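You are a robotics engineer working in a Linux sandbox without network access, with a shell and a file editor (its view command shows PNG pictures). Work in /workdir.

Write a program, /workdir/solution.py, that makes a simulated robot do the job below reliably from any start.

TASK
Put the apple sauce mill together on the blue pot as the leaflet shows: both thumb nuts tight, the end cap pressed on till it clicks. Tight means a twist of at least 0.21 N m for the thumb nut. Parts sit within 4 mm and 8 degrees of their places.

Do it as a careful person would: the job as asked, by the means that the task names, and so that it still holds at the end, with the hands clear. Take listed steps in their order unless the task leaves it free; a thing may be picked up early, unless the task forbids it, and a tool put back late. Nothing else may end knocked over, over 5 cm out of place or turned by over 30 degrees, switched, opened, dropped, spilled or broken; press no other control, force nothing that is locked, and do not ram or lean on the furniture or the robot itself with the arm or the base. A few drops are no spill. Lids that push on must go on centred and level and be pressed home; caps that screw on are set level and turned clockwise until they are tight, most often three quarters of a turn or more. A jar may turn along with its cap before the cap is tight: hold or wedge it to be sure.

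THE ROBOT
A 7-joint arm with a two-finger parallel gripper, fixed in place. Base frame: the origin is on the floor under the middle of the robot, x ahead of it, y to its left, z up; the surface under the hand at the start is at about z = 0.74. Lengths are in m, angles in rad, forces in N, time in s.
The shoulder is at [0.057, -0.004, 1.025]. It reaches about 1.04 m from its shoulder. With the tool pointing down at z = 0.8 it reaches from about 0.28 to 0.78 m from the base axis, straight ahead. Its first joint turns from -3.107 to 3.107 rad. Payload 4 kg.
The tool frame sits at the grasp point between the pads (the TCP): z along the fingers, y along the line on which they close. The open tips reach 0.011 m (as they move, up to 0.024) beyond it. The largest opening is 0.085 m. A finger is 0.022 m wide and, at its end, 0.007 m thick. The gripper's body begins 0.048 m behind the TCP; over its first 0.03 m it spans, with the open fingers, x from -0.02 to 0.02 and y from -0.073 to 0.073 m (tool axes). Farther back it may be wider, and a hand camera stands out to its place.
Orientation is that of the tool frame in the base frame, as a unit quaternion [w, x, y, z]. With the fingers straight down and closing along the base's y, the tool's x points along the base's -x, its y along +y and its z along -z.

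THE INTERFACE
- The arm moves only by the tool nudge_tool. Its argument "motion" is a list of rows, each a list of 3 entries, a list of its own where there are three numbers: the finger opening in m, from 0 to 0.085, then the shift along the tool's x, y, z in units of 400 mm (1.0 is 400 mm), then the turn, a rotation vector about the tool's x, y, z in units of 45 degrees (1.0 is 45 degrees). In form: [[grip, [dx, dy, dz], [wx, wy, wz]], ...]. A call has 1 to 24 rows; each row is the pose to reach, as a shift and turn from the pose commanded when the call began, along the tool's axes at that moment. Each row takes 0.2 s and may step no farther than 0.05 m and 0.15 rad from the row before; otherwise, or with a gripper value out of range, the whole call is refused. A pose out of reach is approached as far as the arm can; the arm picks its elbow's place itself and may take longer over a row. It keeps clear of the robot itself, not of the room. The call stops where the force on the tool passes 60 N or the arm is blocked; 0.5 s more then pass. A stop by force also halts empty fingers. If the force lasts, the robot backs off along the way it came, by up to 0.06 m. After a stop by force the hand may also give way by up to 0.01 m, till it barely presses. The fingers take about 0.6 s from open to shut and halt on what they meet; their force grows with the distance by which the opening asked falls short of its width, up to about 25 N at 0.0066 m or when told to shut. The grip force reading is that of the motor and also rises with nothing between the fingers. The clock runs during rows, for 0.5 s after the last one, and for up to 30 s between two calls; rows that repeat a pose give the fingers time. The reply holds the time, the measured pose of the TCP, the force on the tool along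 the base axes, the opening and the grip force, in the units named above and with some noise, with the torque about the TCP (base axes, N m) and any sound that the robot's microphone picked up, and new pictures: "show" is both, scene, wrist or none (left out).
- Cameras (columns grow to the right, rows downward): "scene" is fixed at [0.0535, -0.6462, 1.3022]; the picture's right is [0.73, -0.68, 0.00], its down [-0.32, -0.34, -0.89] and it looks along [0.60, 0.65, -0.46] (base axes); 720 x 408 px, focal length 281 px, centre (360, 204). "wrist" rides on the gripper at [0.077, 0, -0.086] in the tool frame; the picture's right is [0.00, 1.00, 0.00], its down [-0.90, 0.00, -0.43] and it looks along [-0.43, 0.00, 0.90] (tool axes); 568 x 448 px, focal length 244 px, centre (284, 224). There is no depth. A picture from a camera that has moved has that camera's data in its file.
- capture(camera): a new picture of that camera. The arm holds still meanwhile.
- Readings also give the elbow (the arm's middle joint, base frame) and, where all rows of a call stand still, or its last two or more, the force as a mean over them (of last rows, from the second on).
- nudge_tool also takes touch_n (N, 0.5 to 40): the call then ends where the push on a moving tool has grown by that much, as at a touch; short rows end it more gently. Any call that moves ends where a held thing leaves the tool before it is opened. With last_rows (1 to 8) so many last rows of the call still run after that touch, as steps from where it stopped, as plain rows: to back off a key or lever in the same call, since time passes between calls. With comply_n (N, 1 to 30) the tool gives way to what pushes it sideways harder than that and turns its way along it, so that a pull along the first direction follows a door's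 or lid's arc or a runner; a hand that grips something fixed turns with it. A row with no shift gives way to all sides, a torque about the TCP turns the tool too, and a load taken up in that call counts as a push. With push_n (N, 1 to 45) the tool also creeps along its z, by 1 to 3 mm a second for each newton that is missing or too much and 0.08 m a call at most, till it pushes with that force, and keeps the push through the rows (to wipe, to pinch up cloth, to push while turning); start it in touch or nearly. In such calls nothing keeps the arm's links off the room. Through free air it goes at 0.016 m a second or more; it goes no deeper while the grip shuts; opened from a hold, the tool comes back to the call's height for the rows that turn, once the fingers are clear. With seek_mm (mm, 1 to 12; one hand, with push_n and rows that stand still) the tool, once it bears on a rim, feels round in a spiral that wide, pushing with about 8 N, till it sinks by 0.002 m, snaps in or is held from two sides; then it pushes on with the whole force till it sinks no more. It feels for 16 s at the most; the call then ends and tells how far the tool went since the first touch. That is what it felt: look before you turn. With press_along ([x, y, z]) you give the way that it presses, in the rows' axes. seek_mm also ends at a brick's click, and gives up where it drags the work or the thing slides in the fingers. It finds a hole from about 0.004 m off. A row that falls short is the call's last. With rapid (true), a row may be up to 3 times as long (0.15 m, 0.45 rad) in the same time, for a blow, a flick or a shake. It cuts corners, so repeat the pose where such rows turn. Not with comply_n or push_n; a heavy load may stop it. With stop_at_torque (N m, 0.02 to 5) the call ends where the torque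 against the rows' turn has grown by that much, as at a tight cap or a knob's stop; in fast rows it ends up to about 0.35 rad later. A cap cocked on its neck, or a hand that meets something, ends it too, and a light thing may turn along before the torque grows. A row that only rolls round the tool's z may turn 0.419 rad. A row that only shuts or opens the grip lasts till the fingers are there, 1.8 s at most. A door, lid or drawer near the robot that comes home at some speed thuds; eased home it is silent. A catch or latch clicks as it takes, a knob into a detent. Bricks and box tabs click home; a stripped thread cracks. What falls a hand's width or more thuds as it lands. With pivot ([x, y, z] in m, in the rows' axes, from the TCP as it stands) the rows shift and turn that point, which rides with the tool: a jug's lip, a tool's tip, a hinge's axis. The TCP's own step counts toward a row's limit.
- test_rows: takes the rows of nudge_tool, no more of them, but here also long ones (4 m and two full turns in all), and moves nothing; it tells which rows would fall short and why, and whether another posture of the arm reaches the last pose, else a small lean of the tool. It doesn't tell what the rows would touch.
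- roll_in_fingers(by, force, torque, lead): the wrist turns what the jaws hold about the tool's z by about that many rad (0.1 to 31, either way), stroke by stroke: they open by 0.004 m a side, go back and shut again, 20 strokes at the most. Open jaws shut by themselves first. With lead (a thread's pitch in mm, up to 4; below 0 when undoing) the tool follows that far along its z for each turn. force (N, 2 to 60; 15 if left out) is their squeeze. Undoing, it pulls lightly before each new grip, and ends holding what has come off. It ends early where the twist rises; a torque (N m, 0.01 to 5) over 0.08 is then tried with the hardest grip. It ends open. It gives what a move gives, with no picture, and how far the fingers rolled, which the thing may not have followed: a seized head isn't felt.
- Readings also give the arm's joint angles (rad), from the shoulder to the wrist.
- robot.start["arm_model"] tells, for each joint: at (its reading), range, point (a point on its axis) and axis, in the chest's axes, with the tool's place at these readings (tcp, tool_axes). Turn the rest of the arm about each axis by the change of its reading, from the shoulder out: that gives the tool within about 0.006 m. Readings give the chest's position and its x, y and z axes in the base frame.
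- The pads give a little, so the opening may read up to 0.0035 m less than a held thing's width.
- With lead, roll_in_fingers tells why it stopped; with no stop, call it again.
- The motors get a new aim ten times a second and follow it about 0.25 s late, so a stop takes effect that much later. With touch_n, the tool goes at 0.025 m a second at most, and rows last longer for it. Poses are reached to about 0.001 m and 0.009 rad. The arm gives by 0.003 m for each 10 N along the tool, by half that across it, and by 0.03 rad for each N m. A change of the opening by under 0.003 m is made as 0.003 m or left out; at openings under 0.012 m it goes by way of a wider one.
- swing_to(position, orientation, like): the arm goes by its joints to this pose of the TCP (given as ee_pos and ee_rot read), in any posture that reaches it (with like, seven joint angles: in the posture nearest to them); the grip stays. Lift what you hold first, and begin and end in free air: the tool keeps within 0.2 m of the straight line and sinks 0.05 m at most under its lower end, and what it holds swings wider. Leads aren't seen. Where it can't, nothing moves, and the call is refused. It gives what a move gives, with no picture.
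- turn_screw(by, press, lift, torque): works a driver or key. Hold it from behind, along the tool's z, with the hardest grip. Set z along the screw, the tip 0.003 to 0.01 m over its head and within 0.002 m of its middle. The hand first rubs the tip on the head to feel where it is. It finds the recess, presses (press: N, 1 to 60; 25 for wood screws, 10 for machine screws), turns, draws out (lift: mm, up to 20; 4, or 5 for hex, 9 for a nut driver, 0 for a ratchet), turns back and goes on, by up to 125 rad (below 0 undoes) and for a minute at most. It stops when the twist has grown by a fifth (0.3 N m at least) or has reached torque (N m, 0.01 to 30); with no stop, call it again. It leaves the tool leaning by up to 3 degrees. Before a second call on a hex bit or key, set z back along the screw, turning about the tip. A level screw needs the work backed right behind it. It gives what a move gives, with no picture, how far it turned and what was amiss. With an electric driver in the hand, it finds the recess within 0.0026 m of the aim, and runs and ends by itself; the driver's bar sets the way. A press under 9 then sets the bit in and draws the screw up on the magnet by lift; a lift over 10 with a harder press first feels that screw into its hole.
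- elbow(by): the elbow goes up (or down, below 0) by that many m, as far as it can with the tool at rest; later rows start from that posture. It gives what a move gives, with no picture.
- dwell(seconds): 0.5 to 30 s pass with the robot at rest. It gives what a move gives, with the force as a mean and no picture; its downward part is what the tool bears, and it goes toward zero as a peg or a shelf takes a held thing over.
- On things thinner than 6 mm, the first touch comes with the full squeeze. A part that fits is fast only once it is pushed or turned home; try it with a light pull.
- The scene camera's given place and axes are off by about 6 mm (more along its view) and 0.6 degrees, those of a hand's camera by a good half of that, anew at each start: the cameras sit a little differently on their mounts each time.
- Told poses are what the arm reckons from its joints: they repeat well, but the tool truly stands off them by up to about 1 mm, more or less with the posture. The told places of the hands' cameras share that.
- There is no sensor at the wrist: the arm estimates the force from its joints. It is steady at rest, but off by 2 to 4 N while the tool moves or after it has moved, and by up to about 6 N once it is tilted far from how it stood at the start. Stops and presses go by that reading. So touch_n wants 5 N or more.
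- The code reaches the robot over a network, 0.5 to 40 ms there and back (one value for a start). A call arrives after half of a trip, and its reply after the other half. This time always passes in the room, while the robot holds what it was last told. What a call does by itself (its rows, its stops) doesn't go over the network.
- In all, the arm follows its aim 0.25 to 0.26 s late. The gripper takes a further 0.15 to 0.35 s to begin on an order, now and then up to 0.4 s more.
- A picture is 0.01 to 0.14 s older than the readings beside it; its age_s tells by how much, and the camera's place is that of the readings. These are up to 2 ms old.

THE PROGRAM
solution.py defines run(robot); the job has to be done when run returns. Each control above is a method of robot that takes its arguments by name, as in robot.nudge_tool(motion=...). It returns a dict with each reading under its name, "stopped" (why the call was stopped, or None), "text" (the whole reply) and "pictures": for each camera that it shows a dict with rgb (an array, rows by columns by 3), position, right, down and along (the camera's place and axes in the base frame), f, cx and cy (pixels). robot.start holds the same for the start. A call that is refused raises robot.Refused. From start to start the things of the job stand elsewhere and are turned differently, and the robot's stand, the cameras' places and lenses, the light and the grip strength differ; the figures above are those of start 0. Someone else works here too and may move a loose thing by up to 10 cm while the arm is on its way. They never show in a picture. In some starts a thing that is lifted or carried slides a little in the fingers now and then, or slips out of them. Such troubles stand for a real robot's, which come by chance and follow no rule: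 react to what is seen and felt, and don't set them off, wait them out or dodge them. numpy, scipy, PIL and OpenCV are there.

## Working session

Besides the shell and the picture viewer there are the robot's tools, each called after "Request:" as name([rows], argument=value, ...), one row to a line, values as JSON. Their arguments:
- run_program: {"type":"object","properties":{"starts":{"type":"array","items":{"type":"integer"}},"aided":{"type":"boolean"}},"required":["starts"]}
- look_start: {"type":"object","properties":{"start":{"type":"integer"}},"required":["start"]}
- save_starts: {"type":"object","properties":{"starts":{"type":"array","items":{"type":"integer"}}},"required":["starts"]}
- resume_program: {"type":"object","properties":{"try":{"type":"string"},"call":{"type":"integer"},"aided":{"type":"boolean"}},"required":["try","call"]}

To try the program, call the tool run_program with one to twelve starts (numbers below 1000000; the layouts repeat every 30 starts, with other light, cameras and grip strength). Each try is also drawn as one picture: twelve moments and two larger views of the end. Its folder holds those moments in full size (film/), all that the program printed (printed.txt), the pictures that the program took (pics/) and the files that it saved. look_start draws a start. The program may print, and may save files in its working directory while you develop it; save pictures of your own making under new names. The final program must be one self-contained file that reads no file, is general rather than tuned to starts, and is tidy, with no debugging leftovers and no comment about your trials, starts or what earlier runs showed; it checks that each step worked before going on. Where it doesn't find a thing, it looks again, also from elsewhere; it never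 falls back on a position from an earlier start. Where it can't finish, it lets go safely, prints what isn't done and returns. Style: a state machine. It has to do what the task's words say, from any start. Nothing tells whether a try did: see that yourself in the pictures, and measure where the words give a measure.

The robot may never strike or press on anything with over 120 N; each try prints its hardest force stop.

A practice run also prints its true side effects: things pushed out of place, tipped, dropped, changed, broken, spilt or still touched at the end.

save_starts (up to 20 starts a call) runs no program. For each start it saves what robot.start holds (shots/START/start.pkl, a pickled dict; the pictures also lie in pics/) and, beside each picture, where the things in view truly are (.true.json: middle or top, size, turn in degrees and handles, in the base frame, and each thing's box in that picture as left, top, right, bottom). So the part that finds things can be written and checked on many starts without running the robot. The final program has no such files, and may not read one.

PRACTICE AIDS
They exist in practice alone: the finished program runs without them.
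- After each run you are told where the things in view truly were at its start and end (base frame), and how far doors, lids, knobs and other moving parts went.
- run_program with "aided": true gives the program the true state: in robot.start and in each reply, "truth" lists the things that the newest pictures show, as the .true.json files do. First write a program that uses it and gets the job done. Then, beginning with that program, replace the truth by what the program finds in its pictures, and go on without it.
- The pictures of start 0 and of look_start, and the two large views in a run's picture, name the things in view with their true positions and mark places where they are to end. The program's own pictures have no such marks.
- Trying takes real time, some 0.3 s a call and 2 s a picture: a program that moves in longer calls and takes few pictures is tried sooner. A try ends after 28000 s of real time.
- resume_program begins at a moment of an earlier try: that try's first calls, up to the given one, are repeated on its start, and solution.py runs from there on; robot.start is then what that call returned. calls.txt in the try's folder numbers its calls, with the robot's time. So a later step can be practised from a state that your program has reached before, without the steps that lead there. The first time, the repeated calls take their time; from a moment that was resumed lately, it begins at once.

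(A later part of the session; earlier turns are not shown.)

```bash
cd /workdir; ls; ls src dev; wc -l src/*
```

```text
dev
pics
runs
shots
solution.py
src
start0
tab.py
tab.txt
dev:
M0.pkl
Mall.pkl
Ms.pkl
W0.pk
W1.pk
W10.pk
W11.pk
W12.pk
W13.pk
W14.pk
W15.pk
W16.pk
W17.pk
W18.pk
W19.pk
W2.pk
W20.pk
W21.pk
W22.pk
W23.pk
W24.pk
W25.pk
W26.pk
W27.pk
W28.pk
W29.pk
W3.pk
W4.pk
W5.pk
W6.pk
W7.pk
W8.pk
W9.pk
ba.py
ba2.py
base.py
build.sh
c1.py
c2.py
cal.py
crops.py
data.py
drop.py
ed.py
env.py
ex1.py
ex2.py
ex3.py
ex4.py
ex5.py
ex6.py
ex7.py
ex8.py
f1.py
f2.py
f3.py
fast.py
g1.py
h1.py
kin.py
lay.py
lib.py
log.sh
m0.py
m1.py
m2.py
m3.py
m4.py
meas.py
mount26.py
old
p1.py
p2.py
show.py
st.py
t1.py
t2.py
tools.py
trace.py
v.py
x.py

src:
10_geometry.py
20_models.py
30_vision.py
35_finder.py
40_hand.py
50_planner.py
60_job.py
  200 src/10_geometry.py
  183 src/20_models.py
  156 src/30_vision.py
  298 src/35_finder.py
  133 src/40_hand.py
  486 src/50_planner.py
  552 src/60_job.py
 2008 total
```

```bash
cd /workdir; cat src/10_geometry.py src/20_models.py
```

```text
from collections import Counter, namedtuple
from functools import cached_property
from itertools import product

import cv2
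import numpy as np
from scipy.spatial import cKDTree
from scipy.spatial.transform import Rotation

MM = 0.001
TABLE = 0.74
UP = np.array([0.0, 0.0, 1.0])


# ---------------------------------------------------------------- poses (4 x 4 matrices)

def pose(at=(0, 0, 0), turn=(0, 0, 0)):
    """A pose from a position and a rotation vector."""
    T = np.eye(4)
    T[:3, :3] = cv2.Rodrigues(np.array(turn, float))[0]
    T[:3, 3] = at
    return T


def shift(x=0.0, y=0.0, z=0.0):
    return pose((x, y, z))


def rot_x(a):
    return pose(turn=(a, 0, 0))


def rot_y(a):
    return pose(turn=(0, a, 0))


def rot_z(a):
    return pose(turn=(0, 0, a))


def inv(T):
    out = np.eye(4)
    out[:3, :3] = T[:3, :3].T
    out[:3, 3] = -T[:3, :3].T @ T[:3, 3]
    return out


def apply(T, points):
    return np.asarray(points) @ T[:3, :3].T + T[:3, 3]


def moved(T, by=(0, 0, 0), turn=(0, 0, 0)):
    """T shifted, and turned about its own origin, in the axes of the frame it is given in."""
    out = pose(turn=turn) @ T
    out[:3, 3] = T[:3, 3] + by
    return out


def lifted(T, by):
    return moved(T, (0, 0, by))


def drawn_back(T, by):
    return T @ shift(z=-by)


def turn_between(A, B):
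    """The rotation vector from A to B, in A's axes."""
    return Rotation.from_matrix(A[:3, :3].T @ B[:3, :3]).as_rotvec()


def distance(A, B):
    return float(np.linalg.norm(A[:3, 3] - B[:3, 3]))


def yaw_of(T):
    return float(np.arctan2(T[1, 0], T[0, 0]))


def lean_of(T):
    return float(np.arccos(np.clip(T[2, 2], -1, 1)))


def wrap(a, period=2 * np.pi):
    return (a + period / 2) % period - period / 2


def unit(v):
    return v / np.maximum(np.linalg.norm(v, axis=-1, keepdims=True), 1e-12)


# ---------------------------------------------------------------- shapes

class Shape:
    """A surface as triangles, and as short pieces of edge with the normals of the faces beside them."""

    FIELDS = ("point", "tangent", "length", "left", "right", "sharp", "weight", "triangles")

    def __init__(self, **arrays):
        self.__dict__.update(arrays)

    def __add__(self, other):
        return Shape(**{k: np.concatenate([getattr(self, k), getattr(other, k)]) for k in self.FIELDS})

    def placed(self, T):
        R = T[:3, :3].T
        return Shape(**dict(self.__dict__, point=apply(T, self.point), triangles=apply(T, self.triangles),
                            tangent=self.tangent @ R, left=self.left @ R, right=self.right @ R))

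    def twice(self):
        """The shape together with its copy half a turn round."""
        return self + self.placed(rot_z(np.pi))

    def outline(self, eye):
        """Indices of the pieces that show as edges from a point, the shape's own cover left aside."""
        to_eye = eye - self.point
        a = np.einsum("ij,ij->i", self.left, to_eye) > 0
        b = np.einsum("ij,ij->i", self.right, to_eye) > 0
        return np.flatnonzero(np.where(self.sharp, a | b, a != b) & (self.weight > 0))


def pieces(count):
    return max(1, int(np.ceil(count)))


def make_shape(edges, quads, spacing):
    """edges: (from, to, normal, normal, sharp, weight); quads: four corners each; all in mm."""
    rows = []
    for a, b, left, right, sharp, weight in edges:
        length = np.linalg.norm(b - a)
        n = pieces(length / spacing)
        rows += [(MM * (a + (b - a) * (i + 0.5) / n), (b - a) / length, MM * length / n, left, right, sharp, weight)
                 for i in range(n)]
    quads = MM * np.array(quads, float)
    columns = [np.array(c) for c in zip(*rows)] + [np.concatenate([quads[:, :3], quads[:, [0, 2, 3]]])]
    return Shape(**dict(zip(Shape.FIELDS, columns)))


def lathe(profile, sides=32, spacing=2.0):
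    """A turned shape. profile: (radius, height[, weight of that rim]) in mm, outward along the foot, then up."""
    def ring(r, z, angles):
        return np.c_[r * np.cos(angles), r * np.sin(angles), np.full(len(angles), z)]

    angles = np.arange(sides + 1) * 2 * np.pi / sides
    rings = [ring(p[0] / np.cos(np.pi / sides), p[1], angles) for p in profile]
    normals = [unit(ring(b[1] - a[1], a[0] - b[0], angles + np.pi / sides)) for a, b in zip(profile, profile[1:])]
    edges, quads = [], []
    for i, p in enumerate(profile):
        below, above = normals[max(i - 1, 0)], normals[min(i, len(normals) - 1)]
        sharp = below is above or below[0] @ above[0] < 0.8
        for k in range(sides):
            if p[0] > 0:
                edges.append((rings[i][k], rings[i][k + 1], below[k], above[k], sharp, p[2] if len(p) > 2 else 1))
            if i < len(normals):
                quads.append([rings[i][k], rings[i][k + 1], rings[i + 1][k + 1], rings[i + 1][k]])
                if abs(above[0, 2]) < 0.95:
                    edges.append((rings[i][k], rings[i + 1][k], above[k], above[(k - 1) % sides], False, 1))
    return make_shape(edges, quads, spacing)


def block(x, y, z, foot=1.0, spacing=2.0):
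    """A box between two limits on each axis, in mm; foot is the weight of its lower edges."""
    low, high = ([np.array([x[i], y[j], h], float) for i, j in ((0, 0), (1, 0), (1, 1), (0, 1))] for h in z)
    sides = [np.array(n, float) for n in ((0, -1, 0), (1, 0, 0), (0, 1, 0), (-1, 0, 0))]
    edges, quads = [], [low[::-1], high]
    for k in range(4):
        m = (k + 1) % 4
        edges += [(high[k], high[m], UP, sides[k], True, 1), (low[k], low[m], -UP, sides[k], True, foot),
                  (low[k], high[k], sides[k], sides[k - 1], True, foot)]
        quads.append([low[k], low[m], high[m], high[k]])
    return make_shape(edges, quads, spacing)


def sheet(corners, spacing=2.0):
    """A thin plate with the given corners in mm."""
    c = np.array(corners, float)
    edges = [(a, b, UP, -UP, True, 1) for a, b in zip(c, np.roll(c, -1, axis=0))]
    return make_shape(edges, [[c[0], a, b, b] for a, b in zip(c[1:], c[2:])], spacing)


def bore(radius, z, x=0.0, weight=1.0):
    """The mouth of a hole in an upper face."""
    return lathe([(radius + 0.01, z, 0), (radius, z, weight)], sides=24).placed(shift(MM * x))


def covered(points, triangles):
    """Which points a triangle hides from the origin."""
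    if len(points) > 500:
        return np.concatenate([covered(half, triangles) for half in np.array_split(points, 2)])
    a, b, c = triangles[:, 0], triangles[:, 1], triangles[:, 2]
    normal = np.cross(b - a, c - a)
    side = np.einsum("ij,ij->i", normal, a)
    keep = np.abs(side) > 1e-13
    a, b, c, normal, side = a[keep], b[keep], c[keep], normal[keep], side[keep]
    sign = np.sign(side)[:, None]
    near = (points * (1 - 1.2 * MM / np.linalg.norm(points, axis=1, keepdims=True))).astype(np.float32)
    hit = near @ (normal / side[:, None]).T.astype(np.float32) > 1
    for u, v in ((a, b), (b, c), (c, a)):
        hit &= near @ (np.cross(u, v) * sign).T.astype(np.float32) > 0
    return hit.any(axis=1)


# ---------------------------------------------------------------- the hand

CAMERA = pose((0.0762, 0.0, -0.0858)) @ rot_y(-0.4443) @ rot_z(np.pi / 2)


def tip_of(opening):
    """How far the finger tips reach beyond the TCP at an opening."""
    return np.interp(opening, (0, 0.02, 0.04, 0.06, 0.085), (0.0242, 0.0238, 0.0218, 0.0183, 0.011))


def corners_of(x, y, z):
    return np.array([(i, j, k) for i in x for j in y for k in z])


def finger_ends(opening):
    """The corners of the finger tips, in the tool's frame."""
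    return corners_of((-0.011, 0.011), (-opening / 2 - 0.007, opening / 2 + 0.007), (tip_of(opening),))


def hand_hulls(opening):
    """Corner points of convex bodies that hold the fingers and the palm, in the tool's frame."""
    half, tip = opening / 2, tip_of(opening) - 0.001
    pad = corners_of((-0.011, 0.011), (half, half + 0.0075), (tip, tip - 0.038))
    back = corners_of((-0.008, 0.008), (half + 0.003, half + 0.015), (tip - 0.008, tip - 0.04))
    link = np.vstack([corners_of((-0.015, 0.015), (half, half + 0.031), (tip - 0.038, tip - 0.05)),
                      corners_of((-0.02, 0.02), (0.004 + half / 3, 0.075), (-0.07,))])
    palm = corners_of((-0.02, 0.02), (-0.03, 0.03), (-0.053, -0.07))
    return [h * (1, side, 1) for h in (pad, back, link) for side in (1, -1)] + [palm]


def hand_balls(opening):
    """Balls (x, y, z, radius) that fill the fingers, the hand, its camera and the wrist, in the tool's frame."""
    half, tip = opening / 2, tip_of(opening)
    side = [(x, half + 0.005, tip - z, 0.0055) for x in (-0.006, 0.006) for z in (0.0055, 0.013)]
    side += [(x, half + 0.0075, tip - z, 0.008) for x in (-0.003, 0.003) for z in (0.02, 0.03)]
    side += [(0, half + 0.016, tip - z, 0.016) for z in (0.048, 0.06)] + [(0, y, -0.068, 0.02) for y in (0.015, 0.035, 0.053)]
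    middle = [(0, 0, -0.1, 0.04), (0.05, 0, -0.1, 0.028), (0.08, 0, -0.097, 0.028)]
    middle += [(0, 0, -z, 0.048) for z in np.arange(0.135, 0.33, 0.035)]
    return np.vstack([side, np.array(side) * (1, -1, 1, 1), middle])


# ---------------------------------------------------------------- the parts (mm, from the foot's middle)

STUD = 104


def rounded_top(radius, top, fillet):
    return [(radius - fillet * (1 - np.cos(a)), top - fillet * (1 - np.sin(a)))
            for a in np.linspace(0, np.pi / 2, 4)] + [(0, top)]


def pot_shape():
    post = lathe([(7.45, 74.4), (7.45, 121.7), (2.85, 121.7), (2.85, 146, 0), (2, 147), (0, 147)], 16)
    lug = block((78, 119), (-17.7, 17.7), (70.4, 74.4), foot=0.3) + post.placed(shift(STUD * MM))
    return lathe([(77.7, 0, 0.3), (77.7, 79.3), (73, 79.3), (73, 8, 0), (0, 8)], 48, 4) + lug.twice()


def ears_shape():
    ear = block((85, 119), (-14, 14), (64, 66), foot=0.5) + bore(4, 66, STUD, weight=1.5)
    ear.weight = ear.weight * (ear.point[:, 0] > 87 * MM)
    return ear.twice()


def hopper_shape():
    wall = [(54, 0, 0.3), (54, 12, 0), (86.7, 66), (84.6, 66), (52.2, 9.7, 0.5), (52.2, 2.8, 0.5), (43, 2.8), (43, 0, 0)]
    return lathe(wall, 48, 4) + ears_shape()


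def disc_shape():
    return lathe([(0, 0), (50.6, 0, 0.3), (50.6, 3), (10, 3), (10, 20), (4.5, 20), (3.3, 19), (3.3, 8, 0), (0, 8)], 40, 3)


def rotor_shape():
    blade = sheet([(12, -8.7, 16.8), (40.3, -24, 2.8), (47.2, 0, 14.8), (40.2, 24, 26.4), (12, 8.6, 24.9)])
    shaft = lathe([(0, 0), (2.8, 0, 0), (2.8, 15, 0), (12.5, 15), (12.5, 27), (5, 27), (5, 73), (0, 73)], 24)
    pin = lathe([(2.8, 84), (2.8, 94, 0), (2, 95), (0, 95)], 16)
    return shaft + block((-3.5, 3.5), (-3.5, 3.5), (73, 84)) + pin + blade.twice()


def nut_shape():
    wheel = [(3.3, 0), (7.5, 0, 0.7), (7.5, 4.9, 0.5), (13.3, 4.9), (13.3, 17.8), (3.2, 17.8), (3.2, 0, 0)]
    return lathe(wheel, 24, 1.5) + bore(6.3, 17.8)


def crank_shape():
    hole = sheet([(-4.2, -4.2, 12.1), (4.2, -4.2, 12.1), (4.2, 4.2, 12.1), (-4.2, 4.2, 12.1)])
    knob = lathe([(7.3, 5), (11.85, 17)] + rounded_top(11.85, 42, 5), 24).placed(shift(64 * MM))
    return block((-11, 11), (-11, 11), (0, 12.1), 0.3) + hole + block((11, 72.5), (-7.8, 7.8), (0, 5), 0.3) + knob


SHAPES = {
    "pot": pot_shape(),
    "hopper": hopper_shape(),
    "ears": ears_shape(),
    "disc": disc_shape(),
    "rotor": rotor_shape(),
    "sleeve": lathe([(5.6, 0), (10.4, 0), (10.4, 30), (5.6, 30), (5.6, 0, 0)], 24, 1.5),
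    "bar": block((-119, 119), (-12, 12), (0, 10), 0.3) + bore(5.5, 10) + bore(3.6, 10, STUD).twice(),
    "nut": nut_shape(),
    "crank": crank_shape(),
    "cap": lathe([(0, 10, 0), (3.1, 10, 0), (3.1, 0, 2), (9.3, 0)] + rounded_top(9.3, 16, 3), 24, 1.5),
}


def fibonacci_sphere(count):
    z = 1 - (2 * np.arange(count) + 1) / count
    a = np.arange(count) * np.pi * (3 - np.sqrt(5))
    return np.c_[np.sqrt(1 - z * z) * np.cos(a), np.sqrt(1 - z * z) * np.sin(a), z].astype(np.float32)


SIDES = fibonacci_sphere(150)


def thinned(points, cell):
    return points[np.unique(np.round(points / cell), axis=0, return_index=True)[1]]


def cloud_of(shape):
    """Points all over a shape's surface."""
    a, b, c = shape.triangles.transpose(1, 0, 2)
    area = np.linalg.norm(np.cross(b - a, c - a), axis=1) / 2
    random = np.random.default_rng(0)
    count = int(area.sum() / (2 * MM) ** 2)
    chosen = shape.triangles[random.choice(len(area), count, p=area / area.sum())]
    return thinned(np.vstack([shape.point, np.einsum("ij,ijk->ik", random.dirichlet([1, 1, 1], count), chosen)]), 0.003)


class Kind:
    """What is known about a part before it is seen.

    period: the turn about its axis after which it looks the same (0: any turn). spots: points inside it
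    with the paint they show. rests: which way is up, in its own axes, in each way that it can lie.
    """

    def __init__(self, name, period, spots, rests=()):
        self.name, self.shape, self.period = name, SHAPES[name], period
        self.paints = [s[0] for s in spots]
        self.spots = MM * np.array([s[1:] for s in spots], float)
        self.middle = (self.shape.point.min(axis=0) + self.shape.point.max(axis=0)) / 2
        self.size = float(np.linalg.norm(self.shape.point - self.middle, axis=1).max())
        self.cloud = cloud_of(self.shape)
        self.rests = [self.resting(unit(np.array(up, float))) for up in (UP, *rests)]
        self.sketches = np.array([self.sketch(side) for side in SIDES], np.float32)

    def resting(self, up):
        """The pose in which the part lies on the table with that side up."""
        axis = unit(np.cross(up, UP) + [1e-9, 0, 0])
        return shift(z=TABLE - (self.shape.point @ up).min()) @ pose(turn=axis * np.arccos(up[2]))

    def at_rest(self, T):
        """Whether a pose is exactly one of those on the table; the rotor's are not known well enough for that."""
        return self.name != "rotor" and any(np.allclose(T[2], rest[2], atol=1e-6) for rest in self.rests)

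    def sketch(self, side, count=64):
        """Evenly spread points of the edges that show from one side, and their tangents."""
        shape, eye = self.shape, self.middle + 0.3 * side
        index = shape.outline(eye)
        index = index[~covered(shape.point[index] - eye, shape.triangles - eye)]
        seen = np.cumsum((shape.weight * shape.length)[index] * np.linalg.norm(np.cross(shape.tangent[index], side), axis=1))
        index = index[np.searchsorted(seen, (np.arange(count) + 0.5) / count * seen[-1])]
        return shape.point[index], shape.tangent[index]


def around(paint, radius, z, count=4):
    return [(paint, radius * np.cos(a), radius * np.sin(a), z) for a in np.arange(count) * 2 * np.pi / count]


KINDS = {kind.name: kind for kind in (
    Kind("pot", np.pi, [("blue", x, y, 74) for x in (90, -90) for y in (0, 12, -12)]),
    Kind("hopper", np.pi, around("steel", 85, 66, 8)),
    Kind("ears", np.pi, around("steel", STUD, 66, 2)),
    Kind("disc", 0, [("steel", 0, 0, 10)] + around("steel", 36, 3)),
    Kind("rotor", np.pi, [("steel", 0, 0, z) for z in (22, 50, 85)] + around("steel", 36, 17, 2),
         [(-0.271, -0.455, 0.848), (-0.074, 0.964, -0.254)]),
    Kind("sleeve", 0, [("green", 0, 0, 15)] + around("green", 8, 24), [(1, 0, 0)]),
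    Kind("bar", np.pi, [("red", x, 0, 8) for x in (20, -20, 60, -60, 92, -92)]),
    Kind("nut", 0, [("black", 0, 0, 8)] + around("black", 10, 14), [(1, 0, 0), (0, 0, -1), (-0.65, 0, 0.76)]),
    Kind("crank", 2 * np.pi, [("wood", 64, 0, 28), ("steel", 0, 0, 8), ("steel", 25, 0, 3)],
         [(0.013, 1, 0), (0.013, -1, 0), (0.407, 0, -0.913)]),
    Kind("cap", 0, [("yellow", 0, 0, 9)], [(1, 0, 0), (0, 0, -1)]),
)}
```

```bash
cd /workdir; cat src/30_vision.py src/35_finder.py
```

```text
# ---------------------------------------------------------------- pictures

FINE = 8192


def rigid(position, x, y, z):
    u, _, vt = np.linalg.svd(np.stack([x, y, z], axis=1))
    T = np.eye(4)
    T[:3, :3], T[:3, 3] = u @ vt, position
    return T


def sample(image, uv, mode=cv2.INTER_LINEAR):
    """The image's values at an array of pixel positions; zero outside."""
    flat = uv.reshape(-1, 2).astype(np.float32)
    padded = np.zeros((-(-max(len(flat), 1) // 1024) * 1024, 2), np.float32)
    padded[:len(flat)] = flat
    out = cv2.remap(image, padded.reshape(-1, 1024, 2), None, mode)
    return out.reshape(len(padded), -1)[:len(flat)].reshape(uv.shape[:-1] + image.shape[2:])


class View:
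    """A picture of the hand's camera, with the pose it was taken from and its colour gradients."""

    def __init__(self, picture, opening, mount):
        self.rgb = picture["rgb"]
        self.f = picture["f"]
        self.centre = np.array([picture["cx"], picture["cy"]], np.float32) - 0.5
        self.told = rigid(*(picture[k] for k in ("position", "right", "down", "along")))
        self.opening = opening
        self.remount(mount)
        smooth = cv2.GaussianBlur(self.rgb.astype(np.float32), (0, 0), 0.7)
        level = cv2.GaussianBlur(smooth.mean(axis=2), (0, 0), 3)[..., None] + 25
        gx, gy = (cv2.Scharr(smooth, cv2.CV_32F, dx, 1 - dx, scale=1 / 32) / level for dx in (1, 0))
        self.grain = float(np.median(np.linalg.norm(gx[:250], axis=2)))
        self.gradients = [np.round(g * FINE).astype(np.int16) for g in (gx, gy)]

    @cached_property
    def tensor(self):
        """At each pixel: cosine and sine of twice the angle of an edge's normal, and its strength; up to 127."""
        gx, gy = (g / np.float32(FINE) for g in self.gradients)
        xx, yy, xy = ((a * b).sum(axis=2) for a, b in ((gx, gx), (gy, gy), (gx, gy)))
        tensor = np.dstack([xx - yy, 2 * xy, xx + yy]) / (xx + yy + (2.5 * self.grain + 0.015) ** 2)[..., None]
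        return np.round(127 * tensor).astype(np.int8)

    @cached_property
    def paints(self):
        return {name: np.round(255 * match).astype(np.uint8) for name, match in paints_of(self).items()}

    def remount(self, mount):
        """Takes on a correction of the camera's told place on the hand."""
        self.camera = self.told @ mount
        self.free = self.clear_of_hand(mount)
        self.open = self.free.copy()
        self.fields = {}

    def edge_directions(self, uv, blur):
        """The first two numbers of the tensor, up to 1, for the edges within about blur of these pixels."""
        level = int(np.clip(np.round(2 * np.log2(max(blur, 1))), 0, 6))
        if level not in self.fields:
            blur = 2 ** (level / 2)
            field = (self.tensor[..., :2] * self.open[..., None]).astype(np.float32)
            field = cv2.GaussianBlur(field, (0, 0), blur) * (0.7 + 0.5 * blur)
            field /= np.maximum(np.hypot(field[..., :1], field[..., 1:]) / 127, 1)
            self.fields[level] = np.round(field + 127).astype(np.uint8)
        return sample(self.fields[level], uv) / np.float32(127) - 1

    def hide(self, shape, T):
        """Leaves what a known thing covers out of later searches."""
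        mask = np.ones_like(self.open)
        for corners in np.round(self.project(apply(T, shape.triangles))).clip(-2000, 2000).astype(np.int32):
            cv2.fillConvexPoly(mask, corners, 0)
        self.open *= cv2.erode(mask, np.ones((5, 5), np.uint8))
        self.fields = {}

    def clear_of_hand(self, mount):
        mask = np.ones(self.rgb.shape[:2], np.uint8)
        for hull in hand_hulls(self.opening):
            corners = self.pixels(apply(inv(CAMERA @ mount), hull))
            cv2.fillConvexPoly(mask, cv2.convexHull(np.round(corners).astype(np.int32)), 0)
        return cv2.erode(mask, np.ones((5, 5), np.uint8), borderValue=0)

    def pixels(self, points):
        """Pixel positions of points in the camera's frame."""
        return points[..., :2] * (float(self.f) / np.maximum(points[..., 2:], 0.005)) + self.centre

    def project(self, points):
        return self.pixels(apply(inv(self.camera), points))

    def on_level(self, uv, z):
        """Where the rays through pixels meet a level plane."""
        rays = np.concatenate([(uv - self.centre) / self.f, np.ones(uv.shape[:-1] + (1,))], axis=-1)
        rays = rays @ self.camera[:3, :3].T
        return self.camera[:3, 3] + rays * (z - self.camera[2, 3]) / np.minimum(rays[..., 2:], -1e-3)

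    def edges(self, shape, T, cover=None, masked=True):
        """The pieces of a shape at T (camera frame) that show: indices, pixels, normals and weights."""
        index = shape.outline(inv(T)[:3, 3])
        points = apply(T, shape.point[index])
        uv = self.pixels(points)
        seen = sample(self.free if masked else np.ones_like(self.free), uv, cv2.INTER_NEAREST) > 0
        triangles = apply(T, shape.triangles)
        if cover is not None:
            triangles = np.concatenate([triangles, apply(inv(self.camera), cover)])
        seen[seen] = ~covered(points[seen], triangles)
        index, points, uv = index[seen], points[seen], uv[seen]
        along = self.pixels(points + shape.tangent[index] @ T[:3, :3].T * shape.length[index, None]) - uv
        weight = shape.weight[index] * np.minimum(np.linalg.norm(along, axis=1), 4) / 4
        return index, uv, unit(along[:, ::-1] * [1, -1]), weight

    def nearest_edges(self, uv, normal, reach):
        """For each pixel, how far along its normal the likeliest edge lies, and how clear it is (0 to 1)."""
        steps = np.arange(-np.ceil(4 * reach + 2), np.ceil(4 * reach + 2) + 1) / 2
        spots = uv[:, None] + steps[:, None] * normal[:, None]
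        gx, gy = (sample(g, spots, cv2.INTER_CUBIC) / FINE for g in self.gradients)
        nx, ny = normal[:, None, :1], normal[:, None, 1:]
        across, along = np.linalg.norm(gx * nx + gy * ny, axis=2), np.linalg.norm(gx * ny - gy * nx, axis=2)
        before, here, after = across[:, :-2], across[:, 1:-1], across[:, 2:]
        clear = here ** 2 / (here ** 2 + 6 * along[:, 1:-1] ** 2 + (2 * self.grain + 0.008) ** 2)
        clear *= (here > before) & (here >= after)
        offset = steps[1:-1] + 0.25 * (after - before) / np.maximum(2 * here - before - after, 1e-9)
        best = np.argmax(clear * here ** 0.3 * np.exp(-0.5 * (offset / reach) ** 2), axis=1)[:, None]
        clear = np.take_along_axis(clear, best, 1)[:, 0]
        return np.take_along_axis(offset, best, 1)[:, 0] * (clear > 0), clear


def adjust(sights, spread, reaches, start=None):
    """Finds the numbers x that lay the shapes' edges on those of the pictures.

    sights(x) lists (view, shape, pose in the camera's frame, options of View.edges); spread is how far each
    number may stray from 0. Gives x, the share of the edges that were met, and x's standard errors.
    """
    spread = np.asarray(spread, float)
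    x = np.zeros(len(spread)) if start is None else start / spread
    share, normal_matrix = 0.0, np.eye(len(x))
    for reach in reaches:
        now = sights(x * spread)
        nudged = [sights((x + 0.01 * e) * spread) for e in np.eye(len(x))]
        rows = []
        for k, (view, shape, T, options) in enumerate(now):
            index, uv, normal, weight = view.edges(shape, T, **options)
            slopes = [((view.pixels(apply(s[k][2], s[k][1].point[index])) - uv) * normal).sum(1) / 0.01
                      for s in nudged]
            rows.append(np.column_stack([weight, *view.nearest_edges(uv, normal, reach), *slopes]))
        rows = np.concatenate(rows)
        weight, offset, clear, J = rows[:, 0], rows[:, 1], rows[:, 2], rows[:, 3:]
        step = np.zeros(len(x))
        for _ in range(5):
            w = weight * clear / (1 + ((offset - J @ step) / (0.6 * reach)) ** 2) ** 2 / (0.3 + 0.4 * reach) ** 2
            normal_matrix = J.T @ (J * w[:, None]) + np.eye(len(x))
            step = np.linalg.solve(normal_matrix, J.T @ (w * offset) - x)
        x = x + step
        share = (weight * clear * np.exp(-0.5 * ((offset - J @ step) / 0.8) ** 2)).sum() / (weight.sum() + 3)
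    return x * spread, float(share), np.sqrt(np.diag(np.linalg.inv(normal_matrix))) * spread


# ---------------------------------------------------------------- finding parts

WIDE = (6, 4, 3, 2, 1.5, 1, 0.7)
PADS = shift(z=0.016)


def ramp(value, none, full):
    return np.clip((value - none) / (full - none), 0, 1)


def paints_of(view):
    """For each paint, how well each pixel matches it; colours are taken relative to the table's."""
    image = np.log(cv2.GaussianBlur(view.rgb.astype(np.float32), (0, 0), 1) + 8)
    image -= np.median(image[view.free > 0], axis=0)
    red, blue, light = image[..., 0] - image[..., 1], image[..., 2] - image[..., 1], image.mean(axis=2)
    busy = cv2.dilate(view.tensor[..., 2] / np.float32(127), np.ones((5, 5), np.uint8))
    return {
        "red": ramp(red, 0.3, 0.55),
        "blue": ramp(blue - red, 0.25, 0.5),
        "green": ramp(-red - blue, 0.45, 0.8) * ramp(-red, 0.1, 0.3),
        "yellow": ramp(-blue, 0.35, 0.6) * ramp(red, 0, 0.08) * ramp(image[..., 1], -1.2, -0.9),
        "wood": ramp(-blue, 0.1, 0.2) * ramp(red, 0.06, 0.13) * ramp(red, 0.6, 0.4),
        "black": ramp(-light, 0.45, 0.85) * ramp(np.abs(red), 0.35, 0.2),
        "steel": ramp(busy, 0.2, 0.5) * ramp(np.abs(red), 0.25, 0.12) * ramp(np.abs(blue - 0.05), 0.3, 0.2),
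    }


def seen_from(view, poses):
    return (inv(view.camera) @ poses).astype(np.float32)


def paint_rating(views, kind, poses, count=None):
    """How well the part's spots show their paints at each pose (0 to 1)."""
    if len(poses) > 20000:
        return np.concatenate([paint_rating(views, kind, half, count) for half in np.array_split(poses, 2)])
    total, seen = np.zeros((2, len(poses)))
    for view in views:
        C = seen_from(view, poses)
        for paint, spot in list(zip(kind.paints, kind.spots.astype(np.float32)))[:count]:
            uv = view.pixels(C[:, :3, :3] @ spot + C[:, :3, 3])
            free = sample(view.open, uv, cv2.INTER_NEAREST)
            total += sample(view.paints[paint], uv, cv2.INTER_NEAREST) * free / 255
            seen += free
    return total / (seen + 0.2 * len(kind.paints[:count]))


def edge_rating(views, kind, poses, slack, every=1):
    """How well the pictures' edges run along the part's at each pose, give or take slack (m)."""
    if len(poses) > 1500:
        return np.concatenate([edge_rating(views, kind, half, slack, every) for half in np.array_split(poses, 2)])
    total, seen = np.zeros((2, len(poses)))
    for view in views:
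        C = seen_from(view, poses)
        middle = C[:, :3, :3] @ kind.middle.astype(np.float32) + C[:, :3, 3]
        off = np.abs(view.pixels(middle) - view.centre) - kind.size * view.f / np.maximum(middle[:, 2:], 0.05)
        near = np.flatnonzero((off < view.centre).all(axis=1))
        if not len(near):
            continue
        C, middle = C[near], middle[near]
        back = C[:, :3, :3].transpose(0, 2, 1)
        sketch = kind.sketches[np.argmax(-(back @ middle[..., None])[..., 0] @ SIDES.T, axis=1), :, ::every]
        points, tangents = sketch[:, 0] @ back + C[:, None, :3, 3], sketch[:, 1] @ back
        du, dv = (tangents[..., i] * points[..., 2] - points[..., i] * tangents[..., 2] for i in (0, 1))
        uv = view.pixels(points)
        field = view.edge_directions(uv, slack * view.f / np.median(middle[:, 2]))
        free = sample(view.open, uv, cv2.INTER_NEAREST)
        along = (field[..., 0] * (dv * dv - du * du) - field[..., 1] * 2 * du * dv) / (du * du + dv * dv + 1e-12)
        total[near] += (along * free).mean(axis=1)
        seen[near] += free.mean(axis=1)
    return total / (seen + 0.7)


def rating(views, kind, poses, slack):
    """Paints and edges together; of many poses only the promising ones are rated in full."""
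    paint = ramp(paint_rating(views, kind, poses), 0.1, 0.7)
    good = np.flatnonzero(paint > min(0.8, 0.5 * paint.max(initial=0)))
    if len(good) > 8000:
        good = good[np.argsort(-edge_rating(views, kind, poses[good], slack, 4))[:8000]]
    out = np.zeros(len(poses))
    out[good] = edge_rating(views, kind, poses[good], slack) * paint[good]
    return out


def best_few(kind, poses, scores, count, apart):
    """The best poses, no two of them closer than apart."""
    order = np.argsort(-scores)[:3000]
    order = order[scores[order] > 0]
    marks = kind.spots[[0, -1] if kind.period else [0]]
    where = (poses[order, None, :3, :3] @ marks[..., None])[..., 0] + poses[order, None, :3, 3]
    chosen, left = [], np.arange(len(order))
    while len(left) and len(chosen) < count:
        chosen.append(order[left[0]])
        left = left[np.linalg.norm(where[left] - where[left[0]], axis=2).max(axis=1) > apart]
    return poses[chosen]


def freedom(kind, T):
    """Which of the three shifts and three turns are open to a part that lies like this."""
    return np.array([1, 1, 0, 0, 0, kind.period > 0 or abs(T[2, 2]) < 0.99] if kind.at_rest(T) else [1] * 6, float)


def jittered(kind, poses, step, count, random):
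    x = random.normal(size=(len(poses), count, 6)) * np.array([freedom(kind, T) for T in poses])[:, None]
    x[:, 0] = 0
    out = np.repeat(poses, count, axis=0)
    x = x.reshape(-1, 6) * step
    middle = out[:, :3, :3] @ kind.middle + out[:, :3, 3]
    out[:, :3, :3] = Rotation.from_rotvec(x[:, 3:] / kind.size).as_matrix() @ out[:, :3, :3]
    out[:, :3, 3] = middle + x[:, :3] - out[:, :3, :3] @ kind.middle
    return out


def first_guesses(views, kind, rest, area, step):
    """Poses all over an area at which the part, lying like rest, shows its paint at its first spot."""
    x, y = np.meshgrid(*(np.arange(low, high, step) for low, high in area))
    cells = np.c_[x.ravel(), y.ravel(), np.zeros(x.size)]
    rest = moved(rest, -apply(rest, kind.spots[0]) * [1, 1, 0])
    poses = np.tile(rest, (len(cells), 1, 1))
    poses[:, :3, 3] += cells
    cells = cells[paint_rating(views, kind, poses, 1) > 0.4]
    arm = np.linalg.norm(apply(rest, kind.shape.point)[:, :2], axis=1).max()
    turns = pieces(2 * np.pi * arm / (2 * step)) if kind.period or abs(rest[2, 2]) < 0.99 else 1
    poses = np.tile([rot_z(2 * np.pi * k / turns) @ rest for k in range(turns)], (len(cells), 1, 1))
    poses[:, :3, 3] += np.repeat(cells, turns, axis=0)
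    return best_few(kind, poses, rating(views, kind, poses, step / 2), 25, 1.5 * step)


def fitted(views, kind, T, spread=0.002, free=None, reaches=(3, 2, 1.5, 1, 0.7), **options):
    """The pose near T that lays the part on the pictures' edges, and the share of its edges that are met."""
    free = freedom(kind, T) if free is None else np.array(free, float)
    spreads = free * spread / np.repeat([1, kind.size], 3)
    open_ = np.flatnonzero(free)

    def placed(x):
        full = np.zeros(6)
        full[open_] = x
        return moved(T @ pose(kind.middle), full[:3], full[3:]) @ pose(-kind.middle)

    def sights(x):
        P = placed(x)
        return [(view, kind.shape, inv(view.camera) @ P, options) for view in views]

    x, share, _ = adjust(sights, spreads[open_], reaches)
    return placed(x), share


def search(views, kind, area, rests=None, **options):
    """The likeliest pose of a part in an area ((x from, to), (y from, to)), and how sure it is; or None and 0."""
    random = np.random.default_rng(0)
    step = float(np.clip(kind.size / 8, 0.004, 0.012))
    poses = np.concatenate([first_guesses(views, kind, rest, area, step) for rest in rests or kind.rests[:1]])
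    for scale, keep in ((0.5, 30), (0.4, 16), (0.3, 8), (0.2, 3)):
        if len(poses):
            poses = jittered(kind, poses, scale * step, 100, random)
            poses = best_few(kind, poses, rating(views, kind, poses, scale * step * 0.7), keep, step)
    if kind.name == "hopper":
        poses = [turned_by_ears(views, fitted(views, kind, T)[0]) for T in poses]
    return max((confirmed(views, kind, T, **options) for T in poses), key=certainty, default=(None, 0.0))


def search_any_way(views, kind, area, far=np.inf, known=()):
    """Like search, for a part that may have fallen over, or, nearer than far, lean on something or lie on top of it."""
    def merit(found):
        T, sure = found
        return 0.0 if T is None else sure - 0.07 * (not kind.at_rest(T)) - 0.02 * (lean_of(T) > 0.1)

    found = [search(views, kind, area, [rest]) for rest in kind.rests]
    found.append(search(views, kind, (np.minimum(area[0], far), area[1]), [lifted(rest, 0.011) for rest in kind.rests]))
    return max([*found, *known], key=merit)


def search_on(views, kind, middle, heights, cover):
    """Like search, for a part that lies any way in or on something whose triangles are cover."""
    area = [(c - 0.11, c + 0.11) for c in middle[:2]]
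    found = [search(views, kind, area, [lifted(rest, height) for rest in kind.rests], cover=cover) for height in heights]
    return max(found, key=certainty)


def certainty(found):
    return found[1]


def turned_by_ears(views, T, span=90):
    """The hopper's pose turned about its axis till its ears, faint beside the rim, lie on the pictures' edges."""
    ears = KINDS["ears"]
    poses = np.array([T @ rot_z(a) for a in np.radians(np.arange(-span, span, 0.5))])
    poses = best_few(ears, poses, edge_rating(views, ears, poses, 0.0012), 10, 0.005)
    return max((fitted(views, ears, P, free=(0, 0, 0, 0, 0, 1)) for P in poses), key=certainty, default=(T, 0))[0]


def confirmed(views, kind, T, **options):
    """The pose of a part that lies about T, and how sure it is that the part is there (0 to 1)."""
    T, share = fitted(views, kind, T, **options)
    return T, float(np.sqrt(share * max(rating(views, kind, T[None], 0.001)[0], 0)))


def calibrated(views, things):
    """The correction of the camera's place on the hand under which all pictures agree on (shape, pose) things."""
    def sights(x):
        mount = pose(x[:3], x[3:6])
        poses = [moved(T, (*p[:2], 0), p[2] * UP) for (_, T), p in zip(things, x[6:].reshape(-1, 3))]
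        return [(view, shape, inv(view.told @ mount) @ T, {}) for view in views for (shape, _), T in zip(things, poses)]

    spread = [0.004] * 3 + [0.008] * 3 + [0.004, 0.004, 0.03] * len(things)
    x, share, _ = adjust(sights, spread, (8, 5, 3, 2, 1.5, 1, 0.7))
    return pose(x[:3], x[3:6]), share


def standing(views, shape, T, **options):
    """The pose near T of a thing that stands on the table, and the share of its edges that are met.

    One picture tells little of its turn, so it counts as turned only where that fits clearly better.
    """
    def fit(spread, reaches):
        def sights(x):
            return [(view, shape, inv(view.camera) @ moved(T, x[:3], x[3] * UP), options) for view in views]

        x, share, _ = adjust(sights, spread, reaches)
        return moved(T, (*x[:2], 0), x[3] * UP), share

    steady, free = fit((0.0008, 0.0008, 0.001, 1e-5), WIDE[2:]), fit((0.004, 0.004, 0.001, 0.04), (9,) + WIDE)
    return free if free[1] > steady[1] + (0.05 if len(views) == 1 else 0) else steady


def seated(views, base, B, kind, T):
    """The pose near T of a part on a base shape that stands at B, and the share of the part's edges that are met."""
    over_part, over_base = ({"cover": apply(P, shape.triangles)} for shape, P in ((base, B), (kind.shape, T)))

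    def placed(x):
        return moved(T, (*x[3:5], 0), x[5] * UP)

    def sights(x):
        return [(view, shape, inv(view.camera) @ moved(P, x[:3]), options) for view in views
                for shape, P, options in ((base, B, over_base), (kind.shape, placed(x), over_part))]

    x = adjust(sights, (0.0008, 0.0008, 0.001, 0.0015, 0.0015, 0.0015 / kind.size if kind.period else 1e-5), WIDE)[0]
    return placed(x), fitted(views, kind, moved(placed(x), x[:3]), 0.0002, (1, 1, 0, 0, 0, 0), (0.7,), **over_part)[1]


def slid_poses(kind, taken, down, count=12000):
    """Poses in the tool's frame to which a part may have slid, swung or spun between the pads."""
    random = np.random.default_rng(0)
    swing = np.outer(random.normal(size=count) * random.choice([0.02, 0.06, 0.2], count), (0, 1, 0))
    spin = np.outer(random.uniform(-np.pi, np.pi, count) * (kind.name == "rotor"), UP)
    slid, spun = np.tile(np.eye(4), (2, count, 1, 1))
    slid[:, :3, :3], spun[:, :3, :3] = (Rotation.from_rotvec(turn).as_matrix() for turn in (swing, spin))
    slid[:, :3, 3] = (np.outer(random.uniform(-0.003, 0.035, count), down) + random.normal(0, 0.002, (count, 3))) * (1, 0, 1)
    return PADS @ slid @ inv(PADS) @ taken @ spun


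def held_pose(view, kind, taken):
    """A held part's pose in the tool's frame, given how it was taken, and the share of its edges that are met."""
    tool = view.told @ inv(CAMERA)
    eye = inv(view.camera) @ tool

    def fit(guess, spread, reaches=WIDE):
        def placed(x):
            return PADS @ pose(x[:3], x[3:6]) @ inv(PADS) @ guess @ rot_z(x[6])

        x, share, _ = adjust(lambda x: [(view, kind.shape, eye @ placed(x), {})], spread, reaches)
        return placed(x), share

    def oddness(T):
        """Parts slide downward far more readily than any other way, and seldom swing."""
        slide = (T @ inv(taken) @ PADS - PADS)[:3, 3]
        aside = slide - min(slide @ tool[2, :3], 0) * tool[2, :3]
        return 15 * np.linalg.norm(aside) + 0.35 * np.linalg.norm(T[:3, 2] - taken[:3, 2])

    found = [fit(taken, (0.0007, 0.0006, 0.003, 0.012, 0.03, 0.012, 0.01)),
             fit(taken, (0.002, 0.002, 0.003, 0.03, 0.05, 0.05, 0.03), (12, 8) + WIDE)]
    if found[0][1] < 0.55:
        poses = slid_poses(kind, taken, -tool[2, :3])
        guesses = best_few(kind, poses, edge_rating([view], kind, tool @ poses, 0.0015), 6, 0.003)
        found += [fit(guess, (0.001, 0.0006, 0.003, 0.012, 0.05, 0.012, 0.05)) for guess in guesses]
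    best = max(found, key=lambda f: f[1] - oddness(f[0]) + 0.05 * (f is found[0]))
    if kind.name == "hopper":
        turned = fit(inv(tool) @ turned_by_ears([view], tool @ best[0], 15), (0.001,) * 3 + (0.012,) * 4, WIDE[2:])
        best = max(best, turned, key=certainty)
    return best


def clutter_in(views, area):
    """Points of the wooden and black things that stand about: places that show so in every picture."""
    x, y, z = np.meshgrid(*(np.arange(low, high, 0.008) for low, high in area),
                          TABLE + np.arange(0.012, 0.14, 0.01), indexing="ij")
    points = np.stack([x, y, z], axis=-1).astype(np.float32)
    shown, seen = np.zeros((2,) + x.shape)
    for view in views:
        uv = view.project(points)
        free = sample(view.open, uv, cv2.INTER_NEAREST)
        foreign = (view.paints["wood"] > 150) | (view.paints["black"] > 225)
        shown += free * sample(cv2.dilate(foreign.astype(np.uint8), np.ones((3, 3), np.uint8)), uv, cv2.INTER_NEAREST)
        seen += free
    solid = (seen >= 2) & (shown >= seen)
    solid[..., 1:] = np.logical_and.accumulate(solid[..., 1:], axis=2)
    return points[solid].astype(float)
```

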